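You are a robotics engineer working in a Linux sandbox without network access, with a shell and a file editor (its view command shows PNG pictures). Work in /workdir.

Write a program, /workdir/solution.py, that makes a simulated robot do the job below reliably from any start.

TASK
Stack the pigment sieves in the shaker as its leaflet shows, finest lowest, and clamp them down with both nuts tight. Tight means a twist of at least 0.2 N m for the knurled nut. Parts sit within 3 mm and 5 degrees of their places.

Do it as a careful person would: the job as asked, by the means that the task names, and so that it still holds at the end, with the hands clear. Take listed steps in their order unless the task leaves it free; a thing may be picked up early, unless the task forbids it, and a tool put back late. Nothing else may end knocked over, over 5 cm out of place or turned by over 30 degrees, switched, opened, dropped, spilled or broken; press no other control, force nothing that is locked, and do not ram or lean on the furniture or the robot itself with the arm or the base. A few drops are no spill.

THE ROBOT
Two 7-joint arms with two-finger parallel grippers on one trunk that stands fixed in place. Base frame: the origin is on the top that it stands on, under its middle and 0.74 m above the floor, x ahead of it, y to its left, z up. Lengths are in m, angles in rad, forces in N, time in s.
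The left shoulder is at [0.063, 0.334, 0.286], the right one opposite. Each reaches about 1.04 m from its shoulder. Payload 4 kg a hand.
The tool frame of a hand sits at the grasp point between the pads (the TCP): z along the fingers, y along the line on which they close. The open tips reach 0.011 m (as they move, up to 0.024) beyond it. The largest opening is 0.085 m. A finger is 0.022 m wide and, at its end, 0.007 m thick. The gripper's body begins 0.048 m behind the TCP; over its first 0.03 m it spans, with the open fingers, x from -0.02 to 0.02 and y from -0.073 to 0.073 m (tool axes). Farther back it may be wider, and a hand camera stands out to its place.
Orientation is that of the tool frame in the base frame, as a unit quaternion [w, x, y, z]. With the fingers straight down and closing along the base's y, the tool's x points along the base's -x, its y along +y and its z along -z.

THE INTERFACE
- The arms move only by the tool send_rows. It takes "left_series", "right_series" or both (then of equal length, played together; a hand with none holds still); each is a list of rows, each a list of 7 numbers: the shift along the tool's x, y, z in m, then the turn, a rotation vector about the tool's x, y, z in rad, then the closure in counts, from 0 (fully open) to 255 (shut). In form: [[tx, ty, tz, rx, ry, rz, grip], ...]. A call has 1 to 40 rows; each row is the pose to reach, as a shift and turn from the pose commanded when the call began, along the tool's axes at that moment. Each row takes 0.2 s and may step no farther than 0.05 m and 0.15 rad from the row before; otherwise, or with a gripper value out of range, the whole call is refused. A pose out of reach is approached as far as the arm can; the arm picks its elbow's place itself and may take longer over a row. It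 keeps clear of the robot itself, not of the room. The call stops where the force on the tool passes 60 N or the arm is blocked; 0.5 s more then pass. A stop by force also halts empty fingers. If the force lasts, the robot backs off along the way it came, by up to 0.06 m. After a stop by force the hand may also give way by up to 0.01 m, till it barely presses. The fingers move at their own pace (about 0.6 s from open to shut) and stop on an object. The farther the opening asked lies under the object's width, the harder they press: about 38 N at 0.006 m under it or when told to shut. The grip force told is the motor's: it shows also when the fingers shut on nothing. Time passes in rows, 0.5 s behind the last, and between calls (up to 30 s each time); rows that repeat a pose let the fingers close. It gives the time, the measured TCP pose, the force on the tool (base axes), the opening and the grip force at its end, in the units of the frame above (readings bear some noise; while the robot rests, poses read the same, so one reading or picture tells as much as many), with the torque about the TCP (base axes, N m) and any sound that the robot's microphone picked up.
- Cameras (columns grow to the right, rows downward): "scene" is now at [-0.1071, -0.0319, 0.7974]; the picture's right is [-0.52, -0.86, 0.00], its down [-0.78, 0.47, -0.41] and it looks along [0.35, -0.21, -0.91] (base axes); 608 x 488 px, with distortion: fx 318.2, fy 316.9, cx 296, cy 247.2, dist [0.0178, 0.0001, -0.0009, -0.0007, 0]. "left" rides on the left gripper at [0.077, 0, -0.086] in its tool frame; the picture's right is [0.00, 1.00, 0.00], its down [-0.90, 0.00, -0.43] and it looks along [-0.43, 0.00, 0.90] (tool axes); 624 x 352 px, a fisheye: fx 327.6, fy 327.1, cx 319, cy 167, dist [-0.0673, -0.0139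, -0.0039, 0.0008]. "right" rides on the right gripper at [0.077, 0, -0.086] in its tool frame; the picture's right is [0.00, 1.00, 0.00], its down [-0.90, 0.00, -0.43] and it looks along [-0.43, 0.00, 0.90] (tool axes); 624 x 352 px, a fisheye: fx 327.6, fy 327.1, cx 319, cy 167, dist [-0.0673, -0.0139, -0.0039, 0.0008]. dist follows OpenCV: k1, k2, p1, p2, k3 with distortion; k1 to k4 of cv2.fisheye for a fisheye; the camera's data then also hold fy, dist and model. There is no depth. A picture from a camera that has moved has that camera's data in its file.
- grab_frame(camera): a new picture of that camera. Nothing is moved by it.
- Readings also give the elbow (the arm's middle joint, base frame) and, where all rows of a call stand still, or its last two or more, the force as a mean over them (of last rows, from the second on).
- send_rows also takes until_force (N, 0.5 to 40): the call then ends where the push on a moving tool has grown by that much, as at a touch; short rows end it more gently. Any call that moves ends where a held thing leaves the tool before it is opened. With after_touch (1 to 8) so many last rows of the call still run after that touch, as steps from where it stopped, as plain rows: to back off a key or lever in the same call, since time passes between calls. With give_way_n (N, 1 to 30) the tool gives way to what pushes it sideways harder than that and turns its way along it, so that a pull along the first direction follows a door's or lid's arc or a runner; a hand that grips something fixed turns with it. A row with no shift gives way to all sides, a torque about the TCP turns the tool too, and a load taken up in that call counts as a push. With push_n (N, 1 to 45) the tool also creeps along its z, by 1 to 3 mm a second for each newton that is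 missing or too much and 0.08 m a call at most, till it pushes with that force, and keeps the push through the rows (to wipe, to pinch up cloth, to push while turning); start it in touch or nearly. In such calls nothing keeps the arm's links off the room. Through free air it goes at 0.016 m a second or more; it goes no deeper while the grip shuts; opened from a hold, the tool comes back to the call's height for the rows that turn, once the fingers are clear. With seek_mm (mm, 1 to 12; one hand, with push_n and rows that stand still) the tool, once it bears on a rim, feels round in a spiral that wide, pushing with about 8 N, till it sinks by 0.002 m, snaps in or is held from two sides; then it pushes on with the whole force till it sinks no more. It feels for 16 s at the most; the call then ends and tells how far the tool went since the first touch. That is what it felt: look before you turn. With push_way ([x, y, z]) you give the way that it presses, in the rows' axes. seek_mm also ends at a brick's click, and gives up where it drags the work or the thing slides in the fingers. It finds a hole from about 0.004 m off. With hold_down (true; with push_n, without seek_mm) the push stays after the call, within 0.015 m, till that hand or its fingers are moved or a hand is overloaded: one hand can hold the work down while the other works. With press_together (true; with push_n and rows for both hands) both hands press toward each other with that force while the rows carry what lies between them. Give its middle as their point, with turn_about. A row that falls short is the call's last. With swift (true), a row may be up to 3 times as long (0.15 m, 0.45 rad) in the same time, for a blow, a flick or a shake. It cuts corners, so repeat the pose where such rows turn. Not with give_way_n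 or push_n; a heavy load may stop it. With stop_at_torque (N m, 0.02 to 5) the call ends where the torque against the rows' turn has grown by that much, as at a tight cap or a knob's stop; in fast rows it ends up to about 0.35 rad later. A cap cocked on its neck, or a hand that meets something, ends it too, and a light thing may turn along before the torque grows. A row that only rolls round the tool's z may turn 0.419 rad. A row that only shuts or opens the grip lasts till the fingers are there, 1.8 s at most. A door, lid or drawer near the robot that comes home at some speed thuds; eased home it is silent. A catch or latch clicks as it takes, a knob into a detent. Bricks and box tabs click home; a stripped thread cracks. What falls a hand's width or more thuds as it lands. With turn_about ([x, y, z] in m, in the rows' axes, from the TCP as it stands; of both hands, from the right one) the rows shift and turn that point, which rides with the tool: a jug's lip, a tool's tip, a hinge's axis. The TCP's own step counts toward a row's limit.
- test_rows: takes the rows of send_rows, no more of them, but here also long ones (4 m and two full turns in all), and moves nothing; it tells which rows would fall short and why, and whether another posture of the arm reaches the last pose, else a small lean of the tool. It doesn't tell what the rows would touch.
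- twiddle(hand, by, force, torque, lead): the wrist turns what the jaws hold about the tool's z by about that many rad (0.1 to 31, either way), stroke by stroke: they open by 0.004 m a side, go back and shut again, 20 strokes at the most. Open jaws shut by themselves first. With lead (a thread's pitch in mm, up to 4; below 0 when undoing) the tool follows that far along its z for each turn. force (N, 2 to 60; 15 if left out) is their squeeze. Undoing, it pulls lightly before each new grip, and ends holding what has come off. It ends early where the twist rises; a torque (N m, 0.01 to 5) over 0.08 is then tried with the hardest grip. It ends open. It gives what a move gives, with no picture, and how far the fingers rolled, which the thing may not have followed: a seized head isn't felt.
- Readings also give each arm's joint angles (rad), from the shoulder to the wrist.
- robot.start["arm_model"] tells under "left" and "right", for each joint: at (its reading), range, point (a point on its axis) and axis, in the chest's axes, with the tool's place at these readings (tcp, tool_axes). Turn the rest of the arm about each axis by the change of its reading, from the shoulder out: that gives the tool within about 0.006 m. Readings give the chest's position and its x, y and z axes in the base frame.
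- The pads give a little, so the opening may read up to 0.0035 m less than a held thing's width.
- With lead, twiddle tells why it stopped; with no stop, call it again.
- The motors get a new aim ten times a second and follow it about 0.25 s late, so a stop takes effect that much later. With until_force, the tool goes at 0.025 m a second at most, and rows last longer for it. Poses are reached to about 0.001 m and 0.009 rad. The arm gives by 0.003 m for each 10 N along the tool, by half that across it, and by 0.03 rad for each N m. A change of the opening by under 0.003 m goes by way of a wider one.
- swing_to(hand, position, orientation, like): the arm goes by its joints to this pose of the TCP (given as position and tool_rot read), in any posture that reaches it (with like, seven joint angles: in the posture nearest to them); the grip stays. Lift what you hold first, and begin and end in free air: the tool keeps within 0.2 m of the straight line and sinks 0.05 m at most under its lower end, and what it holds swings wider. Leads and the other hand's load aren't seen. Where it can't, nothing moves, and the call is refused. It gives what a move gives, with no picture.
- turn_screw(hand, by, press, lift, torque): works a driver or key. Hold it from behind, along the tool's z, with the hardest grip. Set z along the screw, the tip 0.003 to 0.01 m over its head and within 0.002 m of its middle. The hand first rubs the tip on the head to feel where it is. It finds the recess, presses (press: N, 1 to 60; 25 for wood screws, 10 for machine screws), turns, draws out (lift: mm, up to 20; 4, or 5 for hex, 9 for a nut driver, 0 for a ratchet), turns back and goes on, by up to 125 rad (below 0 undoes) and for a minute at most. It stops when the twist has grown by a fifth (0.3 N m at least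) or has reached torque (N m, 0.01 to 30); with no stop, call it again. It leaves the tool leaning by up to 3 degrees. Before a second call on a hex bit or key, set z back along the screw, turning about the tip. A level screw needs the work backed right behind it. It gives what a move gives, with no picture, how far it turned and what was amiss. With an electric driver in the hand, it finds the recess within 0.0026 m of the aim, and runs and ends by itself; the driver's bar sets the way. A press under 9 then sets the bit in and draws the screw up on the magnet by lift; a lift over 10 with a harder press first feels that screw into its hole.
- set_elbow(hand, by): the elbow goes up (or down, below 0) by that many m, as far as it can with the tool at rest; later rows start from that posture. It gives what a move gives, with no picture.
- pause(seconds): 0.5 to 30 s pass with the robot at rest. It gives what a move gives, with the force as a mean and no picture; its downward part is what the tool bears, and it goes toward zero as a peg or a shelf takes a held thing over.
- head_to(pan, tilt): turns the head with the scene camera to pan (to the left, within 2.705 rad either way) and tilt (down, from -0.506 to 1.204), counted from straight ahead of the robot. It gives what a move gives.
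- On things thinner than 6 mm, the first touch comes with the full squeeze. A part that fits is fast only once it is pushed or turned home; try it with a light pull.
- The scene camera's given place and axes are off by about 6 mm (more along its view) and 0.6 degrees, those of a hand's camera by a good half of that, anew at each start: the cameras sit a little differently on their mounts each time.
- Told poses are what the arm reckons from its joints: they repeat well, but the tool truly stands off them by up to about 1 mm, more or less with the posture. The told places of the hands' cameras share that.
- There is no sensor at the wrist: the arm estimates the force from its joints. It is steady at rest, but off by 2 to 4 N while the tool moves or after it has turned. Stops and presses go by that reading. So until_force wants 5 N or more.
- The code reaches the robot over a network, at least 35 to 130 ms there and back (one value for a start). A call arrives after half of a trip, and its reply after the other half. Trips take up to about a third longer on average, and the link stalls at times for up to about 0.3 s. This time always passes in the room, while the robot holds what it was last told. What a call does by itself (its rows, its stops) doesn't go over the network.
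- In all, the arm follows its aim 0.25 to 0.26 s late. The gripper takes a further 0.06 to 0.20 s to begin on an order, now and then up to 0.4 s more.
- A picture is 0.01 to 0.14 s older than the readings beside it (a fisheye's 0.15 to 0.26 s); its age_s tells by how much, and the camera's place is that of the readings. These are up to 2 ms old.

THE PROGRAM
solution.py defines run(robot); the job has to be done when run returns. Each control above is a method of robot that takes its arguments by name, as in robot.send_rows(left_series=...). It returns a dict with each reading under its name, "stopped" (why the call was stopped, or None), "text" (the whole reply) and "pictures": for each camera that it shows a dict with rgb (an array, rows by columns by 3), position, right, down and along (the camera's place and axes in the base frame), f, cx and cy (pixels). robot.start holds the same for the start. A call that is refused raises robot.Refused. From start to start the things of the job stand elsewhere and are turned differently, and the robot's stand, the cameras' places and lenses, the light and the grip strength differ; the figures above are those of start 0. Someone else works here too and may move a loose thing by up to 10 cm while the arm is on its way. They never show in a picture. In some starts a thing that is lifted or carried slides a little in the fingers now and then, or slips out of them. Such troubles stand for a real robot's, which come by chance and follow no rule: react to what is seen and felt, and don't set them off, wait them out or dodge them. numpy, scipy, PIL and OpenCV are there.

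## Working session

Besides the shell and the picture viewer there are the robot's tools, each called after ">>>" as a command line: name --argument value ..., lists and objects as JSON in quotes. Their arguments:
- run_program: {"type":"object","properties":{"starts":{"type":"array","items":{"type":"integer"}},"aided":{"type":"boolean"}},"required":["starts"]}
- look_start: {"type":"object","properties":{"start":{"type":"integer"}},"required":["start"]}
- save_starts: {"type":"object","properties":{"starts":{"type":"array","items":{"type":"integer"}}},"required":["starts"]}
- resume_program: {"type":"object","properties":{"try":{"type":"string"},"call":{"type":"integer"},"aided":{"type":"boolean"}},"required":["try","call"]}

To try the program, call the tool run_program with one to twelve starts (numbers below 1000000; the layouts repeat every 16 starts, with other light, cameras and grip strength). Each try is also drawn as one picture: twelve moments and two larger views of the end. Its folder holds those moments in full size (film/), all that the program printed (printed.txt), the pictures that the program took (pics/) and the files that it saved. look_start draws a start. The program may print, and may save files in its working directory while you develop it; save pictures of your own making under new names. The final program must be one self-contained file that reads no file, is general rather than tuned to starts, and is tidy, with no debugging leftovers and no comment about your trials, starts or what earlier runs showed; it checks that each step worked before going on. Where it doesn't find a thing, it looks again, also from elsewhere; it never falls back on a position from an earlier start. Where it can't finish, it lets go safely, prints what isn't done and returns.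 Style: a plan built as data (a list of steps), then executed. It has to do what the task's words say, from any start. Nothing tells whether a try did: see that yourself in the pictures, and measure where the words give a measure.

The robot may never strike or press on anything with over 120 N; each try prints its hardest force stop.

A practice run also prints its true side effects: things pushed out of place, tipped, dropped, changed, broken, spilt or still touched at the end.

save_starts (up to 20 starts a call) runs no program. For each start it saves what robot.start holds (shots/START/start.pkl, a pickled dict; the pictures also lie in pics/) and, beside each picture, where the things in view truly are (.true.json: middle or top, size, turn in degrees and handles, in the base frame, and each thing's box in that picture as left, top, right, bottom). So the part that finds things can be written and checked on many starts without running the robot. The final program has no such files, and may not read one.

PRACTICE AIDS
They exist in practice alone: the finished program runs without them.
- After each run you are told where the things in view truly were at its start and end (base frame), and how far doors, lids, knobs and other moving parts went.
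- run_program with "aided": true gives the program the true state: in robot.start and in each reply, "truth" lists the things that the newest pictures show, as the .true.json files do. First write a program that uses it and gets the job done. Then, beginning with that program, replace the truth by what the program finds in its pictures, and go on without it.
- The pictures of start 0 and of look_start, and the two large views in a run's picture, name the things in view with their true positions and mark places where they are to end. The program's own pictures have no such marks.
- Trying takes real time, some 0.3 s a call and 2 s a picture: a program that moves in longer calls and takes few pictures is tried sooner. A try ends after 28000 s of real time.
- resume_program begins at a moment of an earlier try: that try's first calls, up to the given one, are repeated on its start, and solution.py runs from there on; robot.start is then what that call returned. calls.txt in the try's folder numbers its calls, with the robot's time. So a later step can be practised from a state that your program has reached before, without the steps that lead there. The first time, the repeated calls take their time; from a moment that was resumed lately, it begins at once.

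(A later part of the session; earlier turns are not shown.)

View /workdir/v/leaf.png

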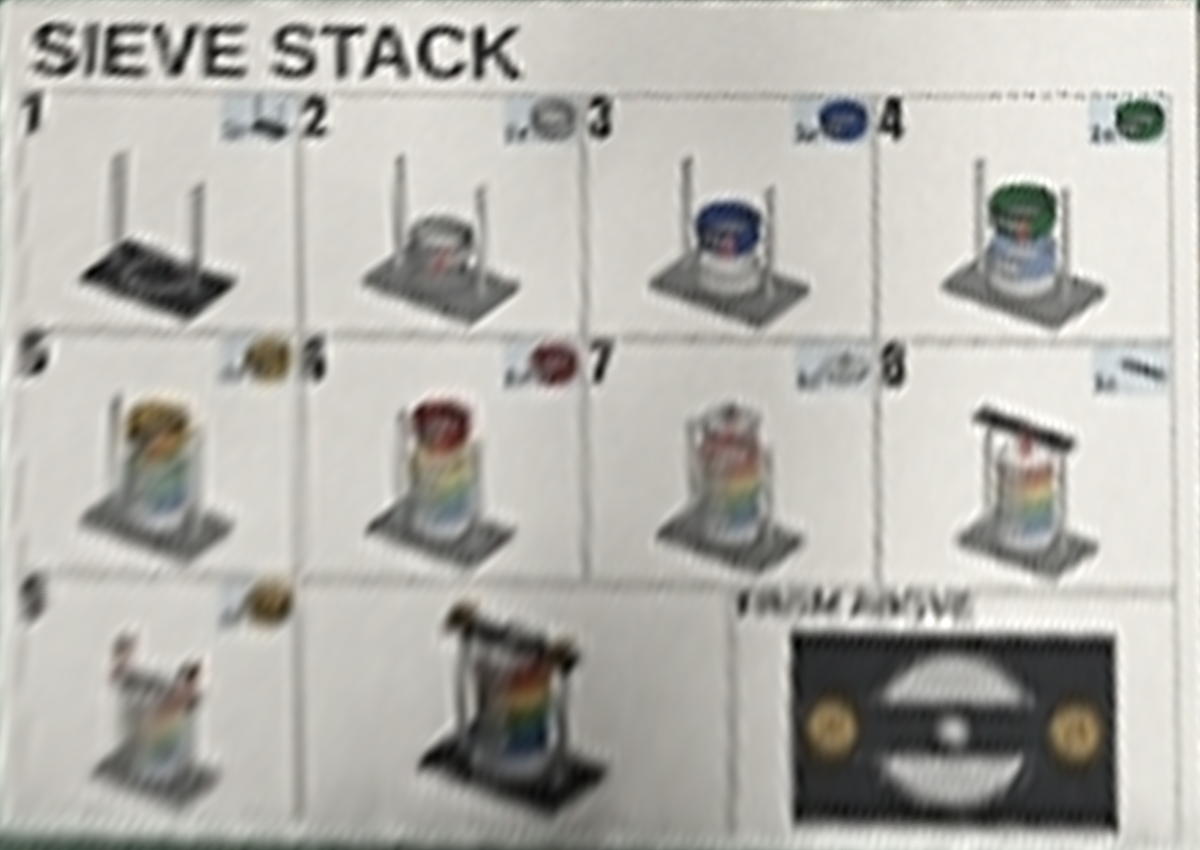

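```bash
cd /workdir; mkdir -p dev; cat > dev/lib0.py <<'EOF'
import numpy as np, cv2, pickle
from scipy.spatial.transform import Rotation as Rot
def qmat(q): return Rot.from_quat([q[1],q[2],q[3],q[0]]).as_matrix()
DOWN=np.diag([-1.,1,-1])
def down(yaw=0,pitch=0): return Rot.from_euler('z',yaw,degrees=True).as_matrix()@DOWN@Rot.from_euler('y',pitch,degrees=True).as_matrix()
class Arm:
    def __init__(s,robot,hand):
        s.r=robot;s.h=hand;s.last=robot.start;s.grip=0;s.sync();s.n=0
    def sync(s):
        s.p=s.pos;s.R=s.rot
    @property
    def pos(s): return np.array(s.last[s.h+'_position'])
    @property
    def rot(s): return qmat(s.last[s.h+'_tool_rot'])
    def move(s,p=None,R=None,grip=None,step=0.04,turn=0.14,hold=0,verbose=False,**kw):
        p=s.p if p is None else np.array(p,float);R=s.R if R is None else R
        if grip is not None: s.grip=grip
        while True:
            d=s.R.T@(p-s.p);w=Rot.from_matrix(s.R.T@R).as_rotvec()
            n=max(1,int(np.ceil(max(np.linalg.norm(d)/step,np.linalg.norm(w)/turn))))
            m=min(n,40-hold)
            rows=[[*(d*i/n),*(w*i/n),s.grip] for i in range(1,m+1)]
            rows+=[rows[-1]]*hold
            rows=[[float(x) for x in r] for r in rows]
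            s.last=s.r.send_rows(**{s.h+'_series':rows},**kw)
            s.p=s.p+s.R@d*m/n;s.R=s.R@Rot.from_rotvec(w*m/n).as_matrix()
            s.log()
            if verbose: print(s.last['text'])
            if s.last['stopped']:
                s.sync();break
            if m==n:break
        return s.last
    def log(s):
        l=s.last;h=s.h
        print(f"t={l['time_s']} {h} p={s.pos} err={np.round((s.pos-s.p)*1000,1)} rerr={np.round(np.degrees(Rot.from_matrix(s.rot@s.R.T).as_rotvec()),2)} F={l[h+'_contact_force']} T={l[h+'_torque']} op={l[h+'_opening']} gf={l[h+'_gripper_force']} q={l[h+'_joint angles']} stop={l['stopped']} pics={list(l.get('pictures',{}))}")
    def snap(s,name,cam=None):
        cam=cam or s.h
        r=s.r.grab_frame(camera=cam)
        pickle.dump(dict(pic=r['pictures'][cam],p=s.pos,R=s.rot,truth=r.get('truth'),opening=s.last[s.h+'_opening']),open(name+'.pkl','wb'))
        return r
EOF
cat dev/lib0.py > solution.py; cat >> solution.py <<'EOF'
def run(robot):
    a=Arm(robot,'right');l=Arm(robot,'left')
    print(robot.start.get('truth'))
    l.move([0.42,0.2,0.36],verbose=True)
    a.move([0.40,-0.33,0.33],down(0,25))
    r=a.snap('over');print(r['text']);print(r.keys())
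    a.snap('scene1','scene')
    a.move([0.34,-0.15,0.22],down(0,25));a.snap('overL')
    a.move([0.34,-0.5,0.22],down(0,25));a.snap('overR')
    for n,p in dict(cover=[0.201,-0.575],blue=[.321,-.575],nut=[.391,-.474],bar=[.416,-.33],red=[.336,-.09],pan=[.206,-.085]).items():
        a.move([*a.p[:2],0.22],down(0))
        a.move([*p,0.22],down(0))
        a.move([*p,0.08],down(0));a.snap(n)
    a.move([*a.p[:2],0.22],down(0))
    a.move([.271,-.33,0.22],down(0));a.snap('base0')
    a.move([.271,-.33,0.22],down(-45));a.snap('base45');a.snap('scene2','scene')
    a.move([.271,-.33,0.22],down(-90));a.snap('base90');a.snap('scene3','scene')
    a.move([.271,-.33,0.22],down(-180));a.snap('base180');a.snap('scene4','scene')
    a.move([.36,-.33,0.12],down(-180,-35));a.snap('side')
    a.move([.40,-.53,0.09],down(-180,-40));a.snap('sideR')
    a.move([.42,-.13,0.09],down(-180,-40));a.snap('sideL')
    a.move([.42,-.13,0.25],down(-180,0))
EOF
```

```text
(no output)
```

>>> run_program --starts '[0]' --aided true

```text
start 0: the program ran to its end; ended at 51 s after 51 calls; force stops 0; side effects: none; picture: runs/002_start0/film.png
truly, at the start (base frame, m): catch pan middle [0.206, -0.085, 0.026], turned 90.0 degrees; test sieve middle [0.321, -0.575, 0.026], turned 112.0 degrees; test sieve middle [0.261, -0.19, 0.026], turned 77.0 degrees; test sieve middle [0.241, -0.475, 0.026], turned 103.0 degrees; test sieve middle [0.336, -0.09, 0.026], turned 68.0 degrees; sieve cover middle [0.201, -0.575, 0.026], turned 90.0 degrees; clamp bar middle [0.416, -0.33, 0.023], turned 90.0 degrees; knurled nut middle [0.391, -0.474, 0.017], turned -90.0 degrees; knurled nut middle [0.391, -0.186, 0.017], turned -90.0 degrees; painting t-shirt middle [0.312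, -0.774, 0.038], its own corners (two of the hem, then the upper outer ends) [[0.32, -0.854, 0.006], [0.309, -0.782, 0.005], [0.41, -0.725, 0.005], [0.236, -0.829, 0.005]], the middle of its top edge [0.336, -0.686, 0.012], 20% lying open; basket middle [0.321, -0.778, 0.035], turned 0.0 degrees; sieve shaker base middle [0.271, -0.33, 0.094], turned 90.0 degrees; sieve board middle [0.301, -0.33, 0.01], turned 90.0 degrees; empty paint tube middle [0.211, 0.098, 0.045], turned 90.0 degrees
truly, at the end (base frame, m): catch pan middle [0.206, -0.085, 0.026], turned 90.0 degrees; test sieve middle [0.321, -0.575, 0.026], turned 112.0 degrees; test sieve middle [0.261, -0.19, 0.026], turned 77.0 degrees; test sieve middle [0.241, -0.475, 0.026], turned 103.0 degrees; test sieve middle [0.336, -0.09, 0.026], turned 68.0 degrees; sieve cover middle [0.201, -0.575, 0.026], turned 90.0 degrees; clamp bar middle [0.416, -0.33, 0.023], turned 90.0 degrees; knurled nut middle [0.391, -0.474, 0.017], turned -90.0 degrees; knurled nut middle [0.391, -0.186, 0.017], turned -90.0 degrees; sieve shaker base middle [0.271, -0.33, 0.094], turned 90.0 degrees; sieve board middle [0.301, -0.33, 0.01], turned 90.0 degrees; brass nozzle middle [0.211, 0.158, 0.029], turned 90.0 degrees; empty paint tube middle [0.211, 0.098, 0.045], turned 90.0 degrees
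0.02, 0.1, 0.14] op=0.085 gf=0.1 q=[1.709, 0.794, 1.73, 1.923, -0.791, 1.431, -2.918] stop=None pics=[]
t=36.3 right p=[ 0.2387 -0.0872  0.2197] err=[32.7 -2.2 -0.3] rerr=[-0.11 -0.11 -0.  ] F=[0.7, 1.5, 1.1] T=[-0.25, 0.12, 0.04] op=0.085 gf=0.1 q=[1.772, 1.276, 2.307, 2.089, -0.892, 1.995, -2.557] stop=None pics=[]
t=37.7 right p=[ 0.2383 -0.0876  0.0956] err=[32.3 -2.6 15.6] rerr=[-0.23 -0.   -0.  ] F=[-0.1, 1.4, 1.6] T=[-0.26, 0.31, 0.13] op=0.085 gf=0.1 q=[1.709, 1.607, 2.196, 2.297, -1.15, 2.049, -2.461] stop=None pics=[]
t=39.3 right p=[ 0.2388 -0.0875  0.2358] err=[32.8 -2.5 15.8] rerr=[-0.11 -0.11 -0.  ] F=[-0.4, 2.2, 0.6] T=[-0.24, -0.01, 0.08] op=0.085 gf=0.2 q=[1.78, 1.237, 2.316, 2.056, -0.867, 1.997, -2.574] stop=None pics=[]
t=41.3 right p=[ 0.3033 -0.3319  0.2354] err=[32.3 -1.9 15.4] rerr=[ 0.23 -0.    0.  ] F=[-0.2, 1.2, 0.8] T=[-0.15, 0.24, 0.05] op=0.085 gf=0.1 q=[1.309, 0.702, 2.119, 2.197, -0.595, 1.398, -2.086] stop=None pics=[]
t=43.1 right p=[ 0.3036 -0.3315  0.2358] err=[32.6 -1.5 15.8] rerr=[-0.06  0.15  0.08] F=[-0.1, 3.0, 1.6] T=[-0.47, 0.32, -0.08] op=0.085 gf=0.0 q=[1.14, 0.92, 2.224, 2.192, -0.681, 1.609, -2.627] stop=None pics=[]
t=45.1 right p=[ 0.3036 -0.3316  0.2356] err=[32.6 -1.6 15.6] rerr=[-0.16 -0.32 -0.16] F=[0.2, 3.1, 1.3] T=[-0.47, 0.42, -0.27] op=0.085 gf=0.0 q=[0.883, 1.196, 2.433, 2.196, -0.712, 1.936, -3.061] stop=None pics=[]
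t=46.2 right p=[ 0.3033 -0.3324  0.2354] err=[32.3 -2.4 15.4] rerr=[ 0.   0.  82.3] F=[0.9, 4.1, 2.6] T=[-0.43, 0.69, -0.38] op=0.085 gf=0.1 q=[0.784, 1.278, 2.51, 2.192, -0.691, 2.049, -3.063] stop=None pics=[]
t=47.1 right p=[ 0.3022 -0.3307  0.233 ] err=[-57.8  -0.7 113. ] rerr=[ 24.29 -28.35  79.58] F=[1.0, 4.3, 2.6] T=[-0.48, 0.57, -0.36] op=0.085 gf=0.2 q=[0.796, 1.29, 2.522, 2.201, -0.691, 2.046, -3.065] stop=None pics=[]
t=48.0 right p=[ 0.303  -0.3312  0.232 ] err=[-97.  198.8 142. ] rerr=[ 27.86 -32.56  78.77] F=[0.7, 4.2, 2.9] T=[-0.52, 0.59, -0.29] op=0.085 gf=0.0 q=[0.792, 1.292, 2.519, 2.203, -0.695, 2.046, -3.065] stop=None pics=[]
t=48.8 right p=[ 0.2776 -0.3266  0.233 ] err=[-142.4 -196.6  143. ] rerr=[ 27.74 -32.68  78.82] F=[1.7, 4.7, 1.5] T=[-0.52, 0.77, -0.28] op=0.085 gf=0.1 q=[0.831, 1.258, 2.571, 2.255, -0.614, 2.002, -3.025] stop=None pics=[]
t=50.6 right p=[ 0.2651 -0.4097  0.3351] err=[-154.9 -279.7   85.1] rerr=[ 23.02 -26.44  80.07] F=[1.5, 3.9, 2.4] T=[-0.75, 0.61, -0.14] op=0.085 gf=0.0 q=[0.319, 0.62, 1.967, 1.932, -0.525, 2.053, -3.06] stop=None pics=[]
```

```bash
cd /workdir; ls runs runs/002_start0 runs/002_start0/*/; head -c 9000 runs/002_start0/printed.txt | tail -c 6500; head -20 runs/002_start0/calls.txt
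```

```text
runs:
002_start0

runs/002_start0:
bar.pkl
base0.pkl
base180.pkl
base45.pkl
base90.pkl
blue.pkl
calls.txt
cover.pkl
film
film.png
nut.pkl
over.pkl
overL.pkl
overR.pkl
pan.pkl
pics
printed.txt
red.pkl
scene1.pkl
scene2.pkl
scene3.pkl
scene4.pkl
side.pkl
sideL.pkl
sideR.pkl
solution.py

runs/002_start0/film/:
00_0s.png
01_4s.png
02_9s.png
03_15s.png
04_20s.png
05_26s.png
06_36s.png
07_41s.png
08_43s.png
09_45s.png
10_46s.png
11_51s.png

runs/002_start0/pics/:
000_left.json
000_left.png
000_right.json
000_right.png
000_scene.json
000_scene.png
003_right.json
003_right.png
004_scene.json
004_scene.png
006_right.json
006_right.png
008_right.json
008_right.png
013_right.json
013_right.png
018_right.json
018_right.png
023_right.json
023_right.png
028_right.json
028_right.png
033_right.json
033_right.png
038_right.json
038_right.png
041_right.json
041_right.png
044_right.json
044_right.png
045_scene.json
045_scene.png
047_right.json
047_right.png
048_scene.json
048_scene.png
050_right.json
050_right.png
051_scene.json
051_scene.png
053_right.json
053_right.png
055_right.json
055_right.png
057_right.json
057_right.png

left_contact_force: [-0.5, -0.3, 1.5]
left_torque: [0.0, -0.17, -0.05]
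left_opening: 0.085
left_gripper_force: 0.0
left_joint angles: [0.03, 0.187, -0.387, 1.492, 0.07, 1.473, 2.724]
left_elbow: [0.136, 0.3339, 0.7001]
right_position: [0.4304, -0.6173, 0.2627]
right_tool_rot: [0.0, 0.0, 1.0, 0.0]
right_contact_force: [0.2, 0.2, -0.1]
right_torque: [-0.05, 0.16, 0.08]
right_opening: 0.085
right_gripper_force: 0.0
right_joint angles: [-0.496, 0.417, 0.25, 1.48, -0.106, 1.257, -2.384]
right_elbow: [0.2089, -0.417, 0.6699]
left joints allow a turn about the tool's z of: [0.349, -5.934]
chest position: [0.0001, 0.0002, 0.2856]
chest axes: [[1.0, 0.0001, 0.0], [-0.0001, 1.0, 0.0], [0.0, 0.0, 1.0]]
head pan, tilt: [-0.543, 1.152]
t=4.3 right p=[ 0.3996 -0.3292  0.33  ] err=[-0.4  0.8  0. ] rerr=[-0.17 -0.04  0.27] F=[0.7, 0.6, 1.0] T=[-0.1, 0.16, 0.0] op=0.085 gf=0.0 q=[0.15, 0.394, 0.225, 1.386, -0.051, 1.805, -3.061] stop=None pics=[]
taken
dict_keys(['stopped', 'text', 'taken', 'truth', 'pictures'])
t=6.2 right p=[ 0.3398 -0.1507  0.219 ] err=[-0.2 -0.7 -1. ] rerr=[-0.17  0.07  0.27] F=[0.9, 0.3, 1.2] T=[0.01, 0.16, 0.01] op=0.085 gf=0.2 q=[1.044, 0.586, 0.981, 1.705, -0.487, 1.576, -3.056] stop=None pics=[]
t=9.4 right p=[ 0.3399 -0.4993  0.2199] err=[-0.1  0.7 -0.1] rerr=[ 0.05 -0.04  0.22] F=[-0.3, 1.0, 0.7] T=[-0.1, 0.06, 0.07] op=0.085 gf=0.1 q=[0.302, 0.625, 1.103, 1.721, -0.241, 1.445, -2.264] stop=None pics=[]
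t=11.6 right p=[ 0.3399 -0.5008  0.2195] err=[-0.1 -0.8 -0.5] rerr=[-0.11 -0.   -0.11] F=[-0.1, 2.4, 0.3] T=[-0.23, 0.07, 0.12] op=0.085 gf=0.0 q=[0.433, 0.271, 1.211, 2.023, -0.291, 1.038, -2.225] stop=None pics=[]
t=13.0 right p=[ 0.2005 -0.5749  0.2201] err=[-0.5  0.1  0.1] rerr=[-0.   -0.23 -0.11] F=[1.1, 2.3, 1.8] T=[-0.41, 0.4, 0.06] op=0.085 gf=0.1 q=[0.192, 0.084, 1.354, 2.143, -0.103, 0.983, -1.923] stop=None pics=[]
t=14.5 right p=[ 0.2005 -0.5752  0.0794] err=[-0.5 -0.2 -0.6] rerr=[-0.11  0.11 -0.  ] F=[0.0, 1.9, 1.1] T=[-0.24, 0.3, 0.36] op=0.085 gf=0.0 q=[-0.4, 0.482, 0.867, 2.37, -0.717, 0.565, -1.3] stop=None pics=[]
t=15.9 right p=[ 0.2009 -0.5757  0.2199] err=[-0.1 -0.7 -0.1] rerr=[-0.23 -0.23 -0.  ] F=[-0.2, 1.5, 0.7] T=[-0.23, 0.17, 0.03] op=0.085 gf=0.0 q=[0.173, 0.079, 1.326, 2.143, -0.094, 0.977, -1.936] stop=None pics=[]
t=17.3 right p=[ 0.3214 -0.5753  0.2197] err=[ 0.4 -0.3 -0.3] rerr=[-0.11  0.23 -0.  ] F=[0.3, 1.8, 1.4] T=[-0.33, 0.35, -0.06] op=0.085 gf=0.1 q=[0.126, 0.358, 1.157, 1.937, -0.365, 1.084, -1.957] stop=None pics=[]
t=18.6 right p=[ 0.3208 -0.5755  0.08  ] err=[-0.2 -0.5  0. ] rerr=[-0.11  0.11 -0.  ] F=[0.3, 2.2, 1.0] T=[-0.38, 0.17, 0.13] op=0.085 gf=0.1 q=[-0.138, 0.609, 0.874, 2.136, -0.724, 0.723, -1.644] stop=None pics=[]
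t=20.1 right p=[ 0.3207 -0.5753  0.2203] err=[-0.3 -0.3  0.3] rerr=[-0.23 -0.23 -0.  ] F=[-0.2, 1.0, 1.1] T=[-0.16, 0.13, 0.22] op=0.085 gf=0.1 q=[0.126, 0.351, 1.157, 1.941, -0.365, 1.08, -1.957] stop=None pics=[]
t=21.4 right p=[ 0.3907 -0.4738  0.2193] err=[-0.3  0.2 -0.7] rerr=[-0.34  0.11 -0.  ] F=[0.2, 1.6, 0.8] T=[-0.42, 0.08, 0.0] op=0.085 gf=0.0 q=[0.466, 0.365, 1.159, 1.932, -0.374, 1.086, -2.295] stop=None pics=[]
t=23.0 right p=[ 0.391  -0.4747  0.08  ] err=[ 0.  -0.7  0. ] rerr=[-0.11 -0.   -0.  ] F=[-0.5, 1.9, 0.7] T=[-0.19, 0.12, 0.1] op=0.085 gf=0.0 q=[0.206, 0.616, 0.878, 2.128, -0.728, 0.73, -1.984] stop=None pics=[]
t=24.4 right p=[ 0.3911 -0.474   0.2195] err=[ 0.1  0.  -0.5] rerr=[-0.11 -0.23 -0.  ] F=[0.3, 1.3, 1.5] T=[0.0, 0.3, 0.16] op=0.085 gf=0.1 q=[0.464, 0.361, 1.159, 1.934, -0.375, 1.084, -2.29] stop=None pics=[]
t=25.8 right p=[ 0.4159 -0.3295  0.2196] err=[-0.1  0.5 -0.4] rerr=[-0.34 -0.   -0.  ] F=[0.2, 1.2, 0.2] T=[-0.03, -0.04, -0.01] op=0.085 gf=0.2 q=[0.899, 0.358, 1.178, 1.944, -0.368, 1.082, -2.707] stop=None pics=[]
t=27.1 right p=[ 0.4157 -0.3306  0.0794] err=[-0.3 -0.6 -0.6] rerr=[-0.23  0.11  0.11] F=[-0.4, 1.3, 0.5] T=[-0.17, 0.2, 0.21] op=0.085 gf=0.1 q=[0.625, 0.613, 0.887, 2.145, -0.733, 0.723, -2.384] stop=None pics=[]
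t=28.7 right p=[ 0.4162 -0.3301  0.2198] err=[ 0.2 -0.1 -0.2] rerr=[-0.11 -0.11 -0.  ] F=[-0.6, 1.5, 0.6] T=[-0.24, 0.24, 0.21] op=0.085 gf=0.1 q=[0.894, 0.356, 1.178, 1.946, -0.372, 1.082, -2.7] stop=None pics=[]
t=30.9 right p=[ 0.3357 -0.09    0.2199] err=[-0.3  0.  -0.1] rerr=[-0.23 -0.23  0.11] F=[-0.2, 1.3, 0.4] T=[-0.26, 0.12, 0.05] op=0.085 gf=0.0 q=[1.709, 0.801, 1.733, 1.918, -0.794, 1.44, -2.916] stop=None pics=[]
t=32.2 right p=[ 0.3362 -0.0905  0.0796] err=[ 0.2 -0.5 -0.4] rerr=[-0.23 -0.   -0.  ] F=[-0.5, 0.3, 1.4] T=[0.04, -0.03, -0.07] op=0.085 gf=0.0 q=[1.573, 0.986, 1.445, 2.119, -1.101, 1.183, -2.728] stop=None pics=[]
t=33.7 right p=[ 0.3359 -0.091   0.2198] err=[-0.1 -1.  -0.2] rerr=[ 0.   -0.23  0.  ] F=[-0.7, 1.0, 0.3] T=[-0.02, 0.1, 0.14] op=0.085 gf=0.1 q=[1.709, 0.794, 1.73, 1.923, -0.791, 1.431, -2.918] stop=None pics=[]
t=36.3 right p=[ 0.2387 -0.0872  0.2197] err=[32.7 -2.2 -0.3] rerr=[-0.11 -0.11 -0.  ] F=[0.7, 1.5, 1.1] T=[-0.25, 0.12, 0.04] op=0.085 gf=0.1 q=[1.772, 1.276, 2.307, 2.089, -0.892, 1.995, -2.557] stop=None pics=[]
t=37.7 right p=[ 0.2383 -0.0876  0.0956] err=[32.3 -2.6 15.6] rerr=[-0.23 -0.   -0.  ] F=[-0.1, 1.4, 1.6] T=[-0.26, 0.31, 0.13] op=0.085 gf=0.1 q=[1.709, 1.607, 2.196, 2.297, -1.15, 2.049, -2.461] stop=None pics=[]
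t=39.3 right p=[ 0.2388 -0.0875  0.2358] err=[32.8 -2.5 15.8] rerr=[-0.11 -0.11 -0.  ] F=[-0.4, 2.2, 0.6] T=[-0.24, -0.01, 0.08] op=0.085 gf=0.2 q=[1.78, 1.237, 2.316, 2.056, -0.867, 1.997, -2.574] stop=None pics=[]
t=41.3 right p=[ 0.3033 -0.3319  0.2354] err=[32.3 -1.9 15.4] rerr=[ 0.23 -0.    0.  ] F=[-0.2, 1.2, 0.8] T=[-0.15, 0.24, 0.05] op=0.085 gf=0.1 q=[1.309, 0.702, 2.119, 2.197, -0.595, 1.398, -2.086] stop=None pics=[]
t=43.1 right p=[ 0.3036 -0.3315  0.2358] err=[32.6 -1.5 15.8] rerr=[-0.06  0.15  0.08] F=[-0.1, 3.0, 1.6] T=[-0.47, 0.32, -0.08] op=0.085 gf=0.0 q=[1.14, 0.92, 2.224, 2.192, -0.681, 1.609, -2.627] stop=None pics=[]
t=45.1 right p=[ 0.3036 -0.3316  0.2356] err=[32.6 -1.6 15.6] rerr=[-0.16 -0.32 -0.16] F=[0.2, 3.1, 1.3] T=[-0.47, 0.42, -0.27] op=0.085 gf=0.0 q=[0.883, 1.196, 2.433, 2.196, -0.712, 1.936, -3.061] stop=None pics=[]
t=46.2 right p=[ 0.3033 -0.3324  0.2354] err=[32.3 -2.4 15.4] rerr=[ 0.   0.  82.3] F=[0.9, 4.1, 2.6] T=[-0.43, 0.69, -0.38] op=0.085 gf=0.1 q=[0.784, 1.278, 2.51, 2.192, -0.691, 2.049, -3.063] stop=None pics=[]
t=47.1 right p=[ 0.3022 -0.3307  0.233 ] err=[-57.8  -0.7 113. ] rerr=[ 24.29 -28.35  79.58] F=[1.0, 4.3, 2.6] T=[-0.48, 01 2.1 s send_rows
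2 4.3 s send_rows
3 4.3 s grab_frame
4 4.4 s grab_frame
5 6.2 s send_rows
6 6.2 s grab_frame
7 9.4 s send_rows
8 9.5 s grab_frame
9 11.6 s send_rows
10 13.0 s send_rows
11 14.5 s send_rows
12 14.5 s grab_frame
13 15.9 s send_rows
14 17.3 s send_rows
15 18.6 s send_rows
16 18.7 s grab_frame
17 20.1 s send_rows
18 21.4 s send_rows
19 23.0 s send_rows
20 23.0 s grab_frame
```

View /workdir/runs/002_start0/film.png

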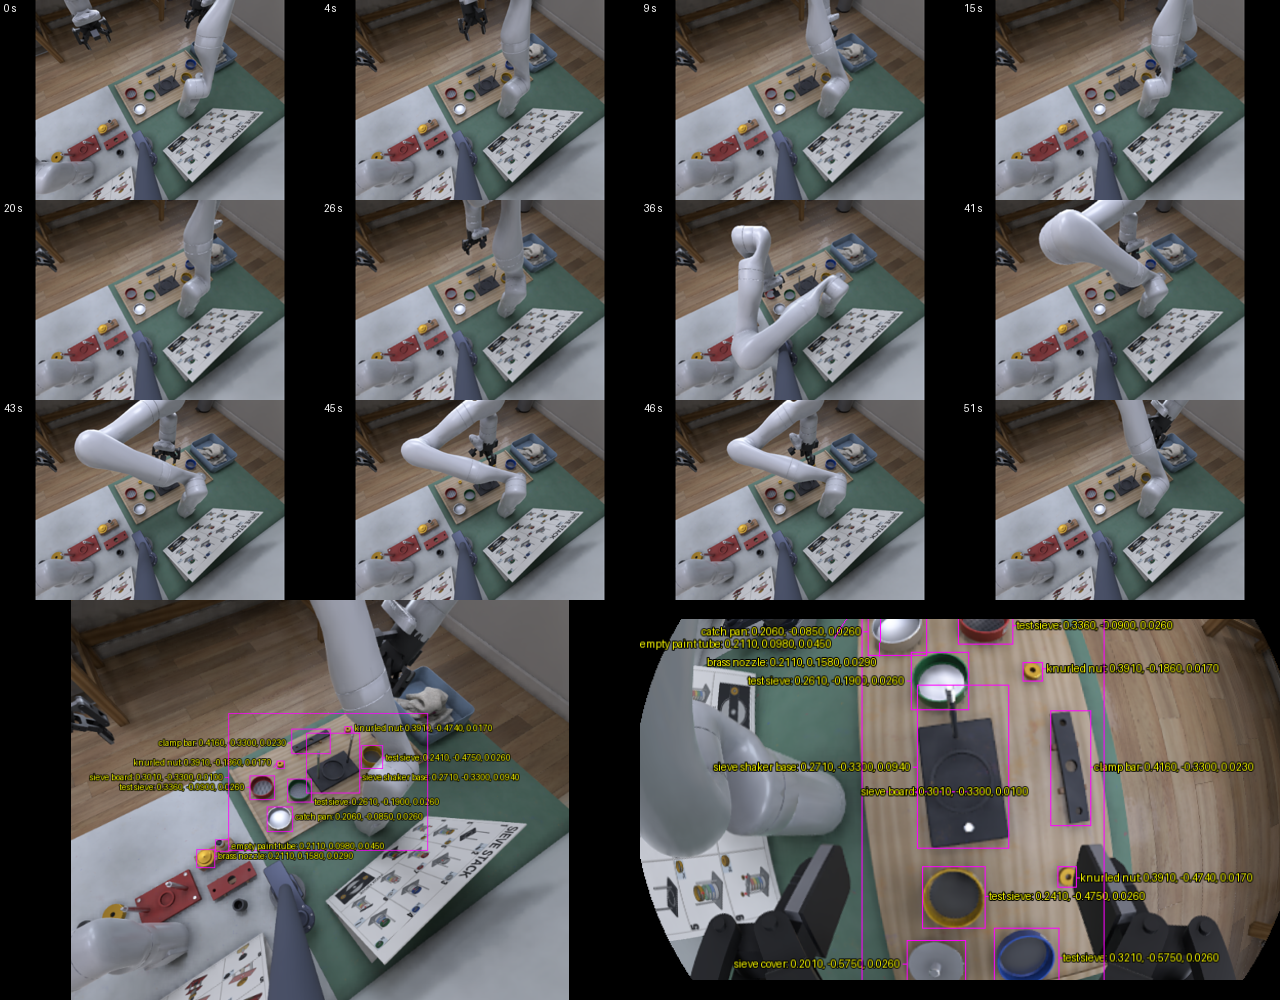

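```bash
cd /workdir; cat > dev/mont.py <<'EOF'
import sys,pickle,cv2,numpy as np
def load(f):
    if f.endswith('.pkl'):
        d=pickle.load(open(f,'rb'));return d['pic']['rgb'][...,::-1].copy()
    return cv2.imread(f)
def mont(ims,cols=2,scale=1):
    h=max(i.shape[0] for i in ims);w=max(i.shape[1] for i in ims)
    rows=-(-len(ims)//cols);M=np.zeros((rows*h,cols*w,3),np.uint8)
    for k,i in enumerate(ims): M[k//cols*h:k//cols*h+i.shape[0],k%cols*w:k%cols*w+i.shape[1]]=i
    return cv2.resize(M,None,fx=scale,fy=scale,interpolation=cv2.INTER_CUBIC if scale>1 else cv2.INTER_AREA)
if __name__=='__main__':
    out,cols,scale=sys.argv[1],int(sys.argv[2]),float(sys.argv[3])
    ims=[]
    for f in sys.argv[4:]:
        i=load(f);cv2.putText(i,f.split('/')[-1][:-4],(3,12),0,0.45,(0,255,255),1);ims.append(i)
    cv2.imwrite(out,mont(ims,cols,scale))
EOF
cd runs/002_start0; python3 ../../dev/mont.py ../../v/a.png 2 1.2 over.pkl overL.pkl overR.pkl cover.pkl blue.pkl nut.pkl; python3 ../../dev/mont.py ../../v/b.png 2 1.2 bar.pkl red.pkl pan.pkl base0.pkl base45.pkl base90.pkl
```

```text
(no output)
```

View /workdir/v/a.png

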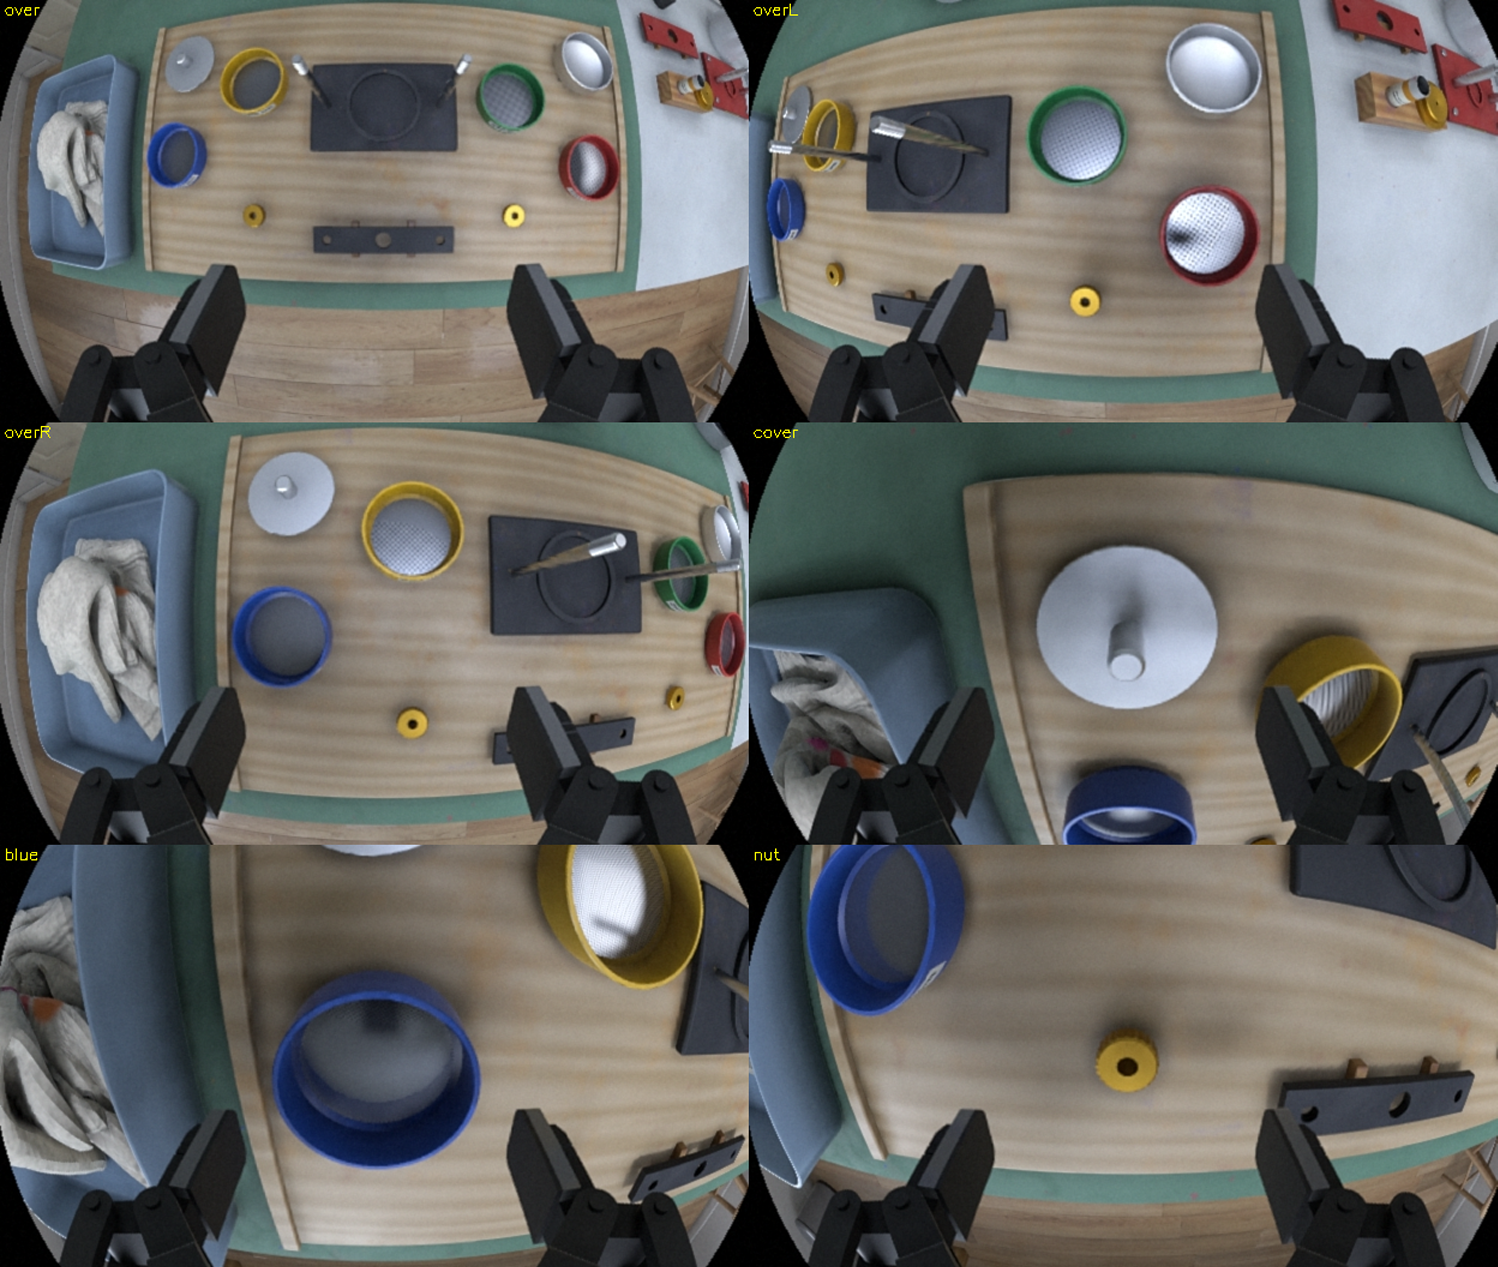

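View /workdir/v/b.png

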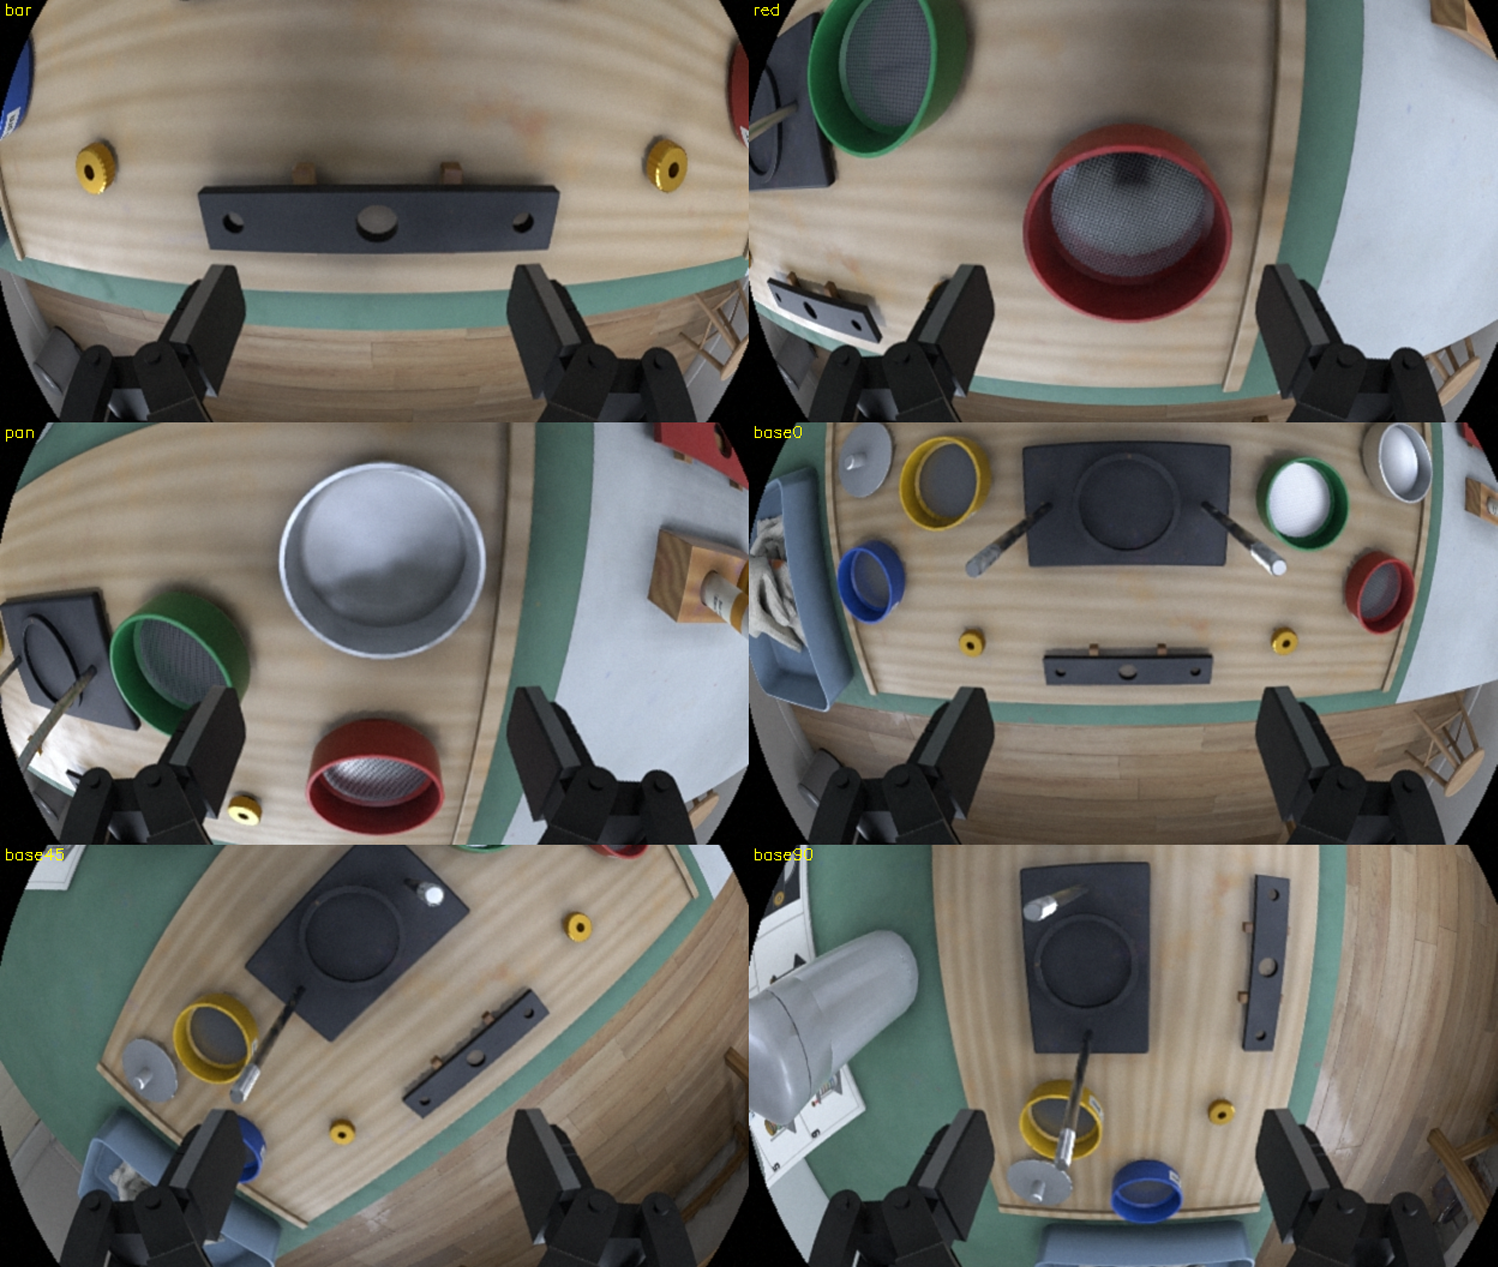

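```bash
cd /workdir; python3 - <<'EOF'
s=open('dev/lib0.py').read()
s=s.replace("""            if s.last['stopped']:
                s.sync();break""","""            if s.last['stopped'] or np.linalg.norm(s.pos-s.p)>0.004 or Rot.from_matrix(s.rot@s.R.T).magnitude()>0.03:
                LOG('SHORT',s.last['stopped'],s.last['text'][-300:] if 0 else '');s.sync();break""")
s=s.replace("        print(f\"t=","        LOG(f\"t=")
s=s.replace("class Arm:","def LOG(*a): print(*a,file=open('log.txt','a'))\nclass Arm:")
s=s.replace(" pics={list(l.get('pictures',{}))}","")
open('dev/lib0.py','w').write(s)
EOF
cat dev/lib0.py > solution.py; cat >> solution.py <<'EOF'
def run(robot):
    a=Arm(robot,'right');l=Arm(robot,'left')
    l.move([0.42,0.25,0.36])
    a.move([0.36,-0.33,0.30],down(90))
    a.move([0.271,-0.33,0.23],down(180));a.snap('base180')
    for y in (180,135,90,225):
        a.move([.206,-.085,0.23],down(y))
        a.move([.206,-.085,0.08],down(y));a.snap(f'pan{y}')
        a.move([.206,-.085,0.23],down(y))
    a.move([.40,-.13,0.23],down(180))
    a.move([.42,-.13,0.08],down(180,-35));a.snap('sideL')
    a.move([.40,-.33,0.12],down(180,-40));a.snap('side')
    a.move([.33,-.33,0.17],down(180,-50));a.snap('side2')
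    a.move([.42,-.33,0.17],down(180,-40))
    a.move([.40,-.53,0.08],down(180,-35));a.snap('sideR')
    a.move([.45,-.474,0.04],down(180,-45));a.snap('sideNut')
    a.move([.45,-.474,0.25],down(180,0))
    a.move([.1,-.62,0.30],down(180,-10))
    a.move([-0.02,-.58,0.25],down(160,-25));a.snap('leaf1')
    a.move([.1,-.62,0.30],down(180,-10))
    a.move([.4,-.5,0.30],down(180,0))
    a.move([.45,-.12,0.25],down(180,0))
    l.move([0.45,0.12,0.28],down(-20,0)@Rot.from_euler('x',0,degrees=True).as_matrix())
    R=Rot.from_euler('x',-80,degrees=True).as_matrix()@down(0,25)
    l.move([0.5,0.05,0.33],R);l.snap('grip0')
    a.move(R=down(90));l.snap('grip1')
    a.move(R=down(90),grip=255,hold=4);l.snap('grip2');a.snap('closed')
    print(a.last['text'])
    for g in (200,150,100,50,30,20,10,0): a.move(grip=g,hold=3)
EOF
```

```text
(no output)
```

>>> run_program --starts '[0]' --aided true

```text
start 0: the program ran to its end; ended at 84 s after 55 calls; force stops 0; side effects: none; picture: runs/003_start0/film.png
truly, at the start (base frame, m): catch pan middle [0.206, -0.085, 0.026], turned 90.0 degrees; test sieve middle [0.321, -0.575, 0.026], turned 112.0 degrees; test sieve middle [0.261, -0.19, 0.026], turned 77.0 degrees; test sieve middle [0.241, -0.475, 0.026], turned 103.0 degrees; test sieve middle [0.336, -0.09, 0.026], turned 68.0 degrees; sieve cover middle [0.201, -0.575, 0.026], turned 90.0 degrees; clamp bar middle [0.416, -0.33, 0.023], turned 90.0 degrees; knurled nut middle [0.391, -0.474, 0.017], turned -90.0 degrees; knurled nut middle [0.391, -0.186, 0.017], turned -90.0 degrees; painting t-shirt middle [0.312, -0.774, 0.038], its own corners (two of the hem, then the upper outer ends) [[0.32, -0.854, 0.006], [0.309, -0.782, 0.005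], [0.41, -0.725, 0.005], [0.236, -0.829, 0.005]], the middle of its top edge [0.336, -0.686, 0.012], 20% lying open; basket middle [0.321, -0.778, 0.035], turned 0.0 degrees; sieve shaker base middle [0.271, -0.33, 0.094], turned 90.0 degrees; sieve board middle [0.301, -0.33, 0.01], turned 90.0 degrees; empty paint tube middle [0.211, 0.098, 0.045], turned 90.0 degrees
truly, at the end (base frame, m): catch pan middle [0.206, -0.085, 0.026], turned 90.0 degrees; test sieve middle [0.321, -0.575, 0.026], turned 112.0 degrees; test sieve middle [0.261, -0.19, 0.026], turned 77.0 degrees; test sieve middle [0.241, -0.475, 0.026], turned 103.0 degrees; test sieve middle [0.336, -0.09, 0.026], turned 68.0 degrees; sieve cover middle [0.201, -0.575, 0.026], turned 90.0 degrees; clamp bar middle [0.416, -0.33, 0.023], turned 90.0 degrees; knurled nut middle [0.391, -0.474, 0.017], turned -90.0 degrees; knurled nut middle [0.391, -0.186, 0.017], turned -90.0 degrees; sieve board middle [0.301, -0.33, 0.01], turned 90.0 degrees; sieve shaker base middle [0.271, -0.33, 0.094], turned 90.0 degrees; empty paint tube middle [0.211, 0.098, 0.045], turned 90.0 degrees; brass nozzle middle [0.211, 0.158, 0.029], turned 90.0 degrees
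time_s: 71.1
left_position: [0.4992, 0.0502, 0.3299]
left_tool_rot: [-0.165, 0.139, 0.749, -0.627]
left_contact_force: [-1.7, 1.5, 1.8]
left_mean force: [-1.74, 1.67, 1.47]
left_torque: [0.24, -0.5, 0.39]
left_opening: 0.085
left_gripper_force: 0.1
left_joint angles: [-0.532, 1.346, -1.47, 1.325, -0.087, 1.236, 3.054]
left_elbow: [0.4061, 0.547, 0.3858]
right_position: [0.4498, -0.12, 0.2499]
right_tool_rot: [-0.001, 0.708, -0.706, 0.0]
right_contact_force: [-0.2, -0.8, 1.3]
right_mean force: [-0.4, -0.76, 1.34]
right_torque: [0.02, -0.03, 0.32]
right_opening: 0.0
right_gripper_force: 30.4
right_joint angles: [0.449, 0.37, -0.059, 1.59, 0.023, 1.18, -2.082]
right_elbow: [0.1991, -0.269, 0.6781]
right joints allow a turn about the tool's z of: [1.047, -6.109]
chest position: [0.0001, 0.0002, 0.2856]
chest axes: [[1.0, 0.0, 0.0], [0.0, 1.0, 0.0], [0.0, 0.0, 1.0]]
head pan, tilt: [-0.543, 1.152]
```

```bash
cd /workdir/runs/003_start0; sed -E 's/ F=.*op=/ op=/; s/ +/ /g; s/ stop=None//; s/rerr=\[[^]]*\]//' log.txt; python3 ../../dev/mont.py ../../v/a.png 2 1.2 base180.pkl sideL.pkl side.pkl side2.pkl sideR.pkl sideNut.pkl; python3 ../../dev/mont.py ../../v/b.png 2 1.2 leaf1.pkl grip0.pkl grip1.pkl closed.pkl
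```

```text
t=2.9 left p=[0.4201 0.2502 0.3604] err=[0.1 0.2 0.4]  op=None
t=6.0 right p=[ 0.3594 -0.3296 0.2998] err=[-0.6 0.4 -0.2]  op=None
t=9.0 right p=[ 0.2707 -0.3301 0.23 ] err=[-0.3 -0.1 0. ]  op=None
t=11.8 right p=[ 0.2068 -0.0858 0.2294] err=[ 0.8 -0.8 -0.6]  op=None
t=13.9 right p=[ 0.2067 -0.0851 0.0797] err=[ 0.7 -0.1 -0.3]  op=None
t=15.4 right p=[ 0.2057 -0.0852 0.2296] err=[-0.3 -0.2 -0.4]  op=None
t=17.2 right p=[ 0.2062 -0.0854 0.2301] err=[ 0.2 -0.4 0.1]  op=None
t=18.5 right p=[ 0.2061 -0.0852 0.0794] err=[ 0.1 -0.2 -0.6]  op=None
t=20.0 right p=[ 0.2061 -0.0853 0.2298] err=[ 0.1 -0.3 -0.2]  op=None
t=21.8 right p=[ 0.206 -0.0852 0.2297] err=[ 0. -0.2 -0.3]  op=None
t=23.1 right p=[ 0.2058 -0.0846 0.0798] err=[-0.2 0.4 -0.2]  op=None
t=24.6 right p=[ 0.2064 -0.0851 0.2297] err=[ 0.4 -0.1 -0.3]  op=None
t=28.6 right p=[ 0.206 -0.0848 0.2297] err=[ 0. 0.2 -0.3]  op=None
t=29.9 right p=[ 0.2058 -0.0855 0.079 ] err=[-0.2 -0.5 -1. ]  op=None
t=31.4 right p=[ 0.2061 -0.0852 0.2298] err=[ 0.1 -0.2 -0.2]  op=None
t=33.9 right p=[ 0.3992 -0.1298 0.2295] err=[-0.8 0.2 -0.5]  op=None
t=35.5 right p=[ 0.4194 -0.129 0.08 ] err=[-0.6 1. 0. ]  op=None
t=38.1 right p=[ 0.4004 -0.3293 0.1191] err=[ 0.4 0.7 -0.9]  op=None
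t=39.4 right p=[ 0.3299 -0.3296 0.1697] err=[-0.1 0.4 -0.3]  op=None
t=41.4 right p=[ 0.4197 -0.3298 0.1693] err=[-0.3 0.2 -0.7]  op=None
t=43.9 right p=[ 0.3999 -0.5294 0.0798] err=[-0.1 0.6 -0.2]  op=None
t=45.2 right p=[ 0.4501 -0.473 0.0401] err=[0.1 1. 0.1]  op=None
t=47.0 right p=[ 0.4503 -0.4732 0.2503] err=[0.3 0.8 0.3]  op=None
t=50.3 right p=[ 0.1008 -0.6198 0.2994] err=[ 0.8 0.2 -0.6]  op=None
t=51.9 right p=[-0.0196 -0.5792 0.2492] err=[ 0.4 0.8 -0.8]  op=None
t=54.1 right p=[ 0.0992 -0.6203 0.2997] err=[-0.8 -0.3 -0.3]  op=None
t=56.6 right p=[ 0.3996 -0.4999 0.2991] err=[-0.4 0.1 -0.9]  op=None
t=59.9 right p=[ 0.4503 -0.1204 0.2495] err=[ 0.3 -0.4 -0.5]  op=None
t=62.1 left p=[0.4504 0.1207 0.2804] err=[0.4 0.7 0.4]  op=None
t=65.6 left p=[0.4992 0.0501 0.3299] err=[-0.8 0.1 -0.1]  op=None
t=68.6 right p=[ 0.4499 -0.1199 0.2498] err=[-0.1 0.1 -0.2]  op=None
t=71.1 right p=[ 0.4498 -0.12 0.2499] err=[-0.2 -0. -0.1]  op=None
t=73.0 right p=[ 0.4498 -0.12 0.2499] err=[-0.2 -0. -0.1]  op=None
t=74.8 right p=[ 0.4498 -0.12 0.2499] err=[-0.2 -0. -0.1]  op=None
t=76.5 right p=[ 0.4498 -0.12 0.2499] err=[-0.2 -0. -0.1]  op=None
t=78.1 right p=[ 0.4498 -0.12 0.2498] err=[-0.2 -0. -0.2]  op=None
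t=79.7 right p=[ 0.4498 -0.12 0.2498] err=[-0.2 -0. -0.2]  op=None
t=81.0 right p=[ 0.4498 -0.1201 0.2497] err=[-0.2 -0.1 -0.3]  op=None
t=82.4 right p=[ 0.4498 -0.1201 0.2496] err=[-0.2 -0.1 -0.4]  op=None
t=83.8 right p=[ 0.4498 -0.1201 0.2496] err=[-0.2 -0.1 -0.4]  op=None
```

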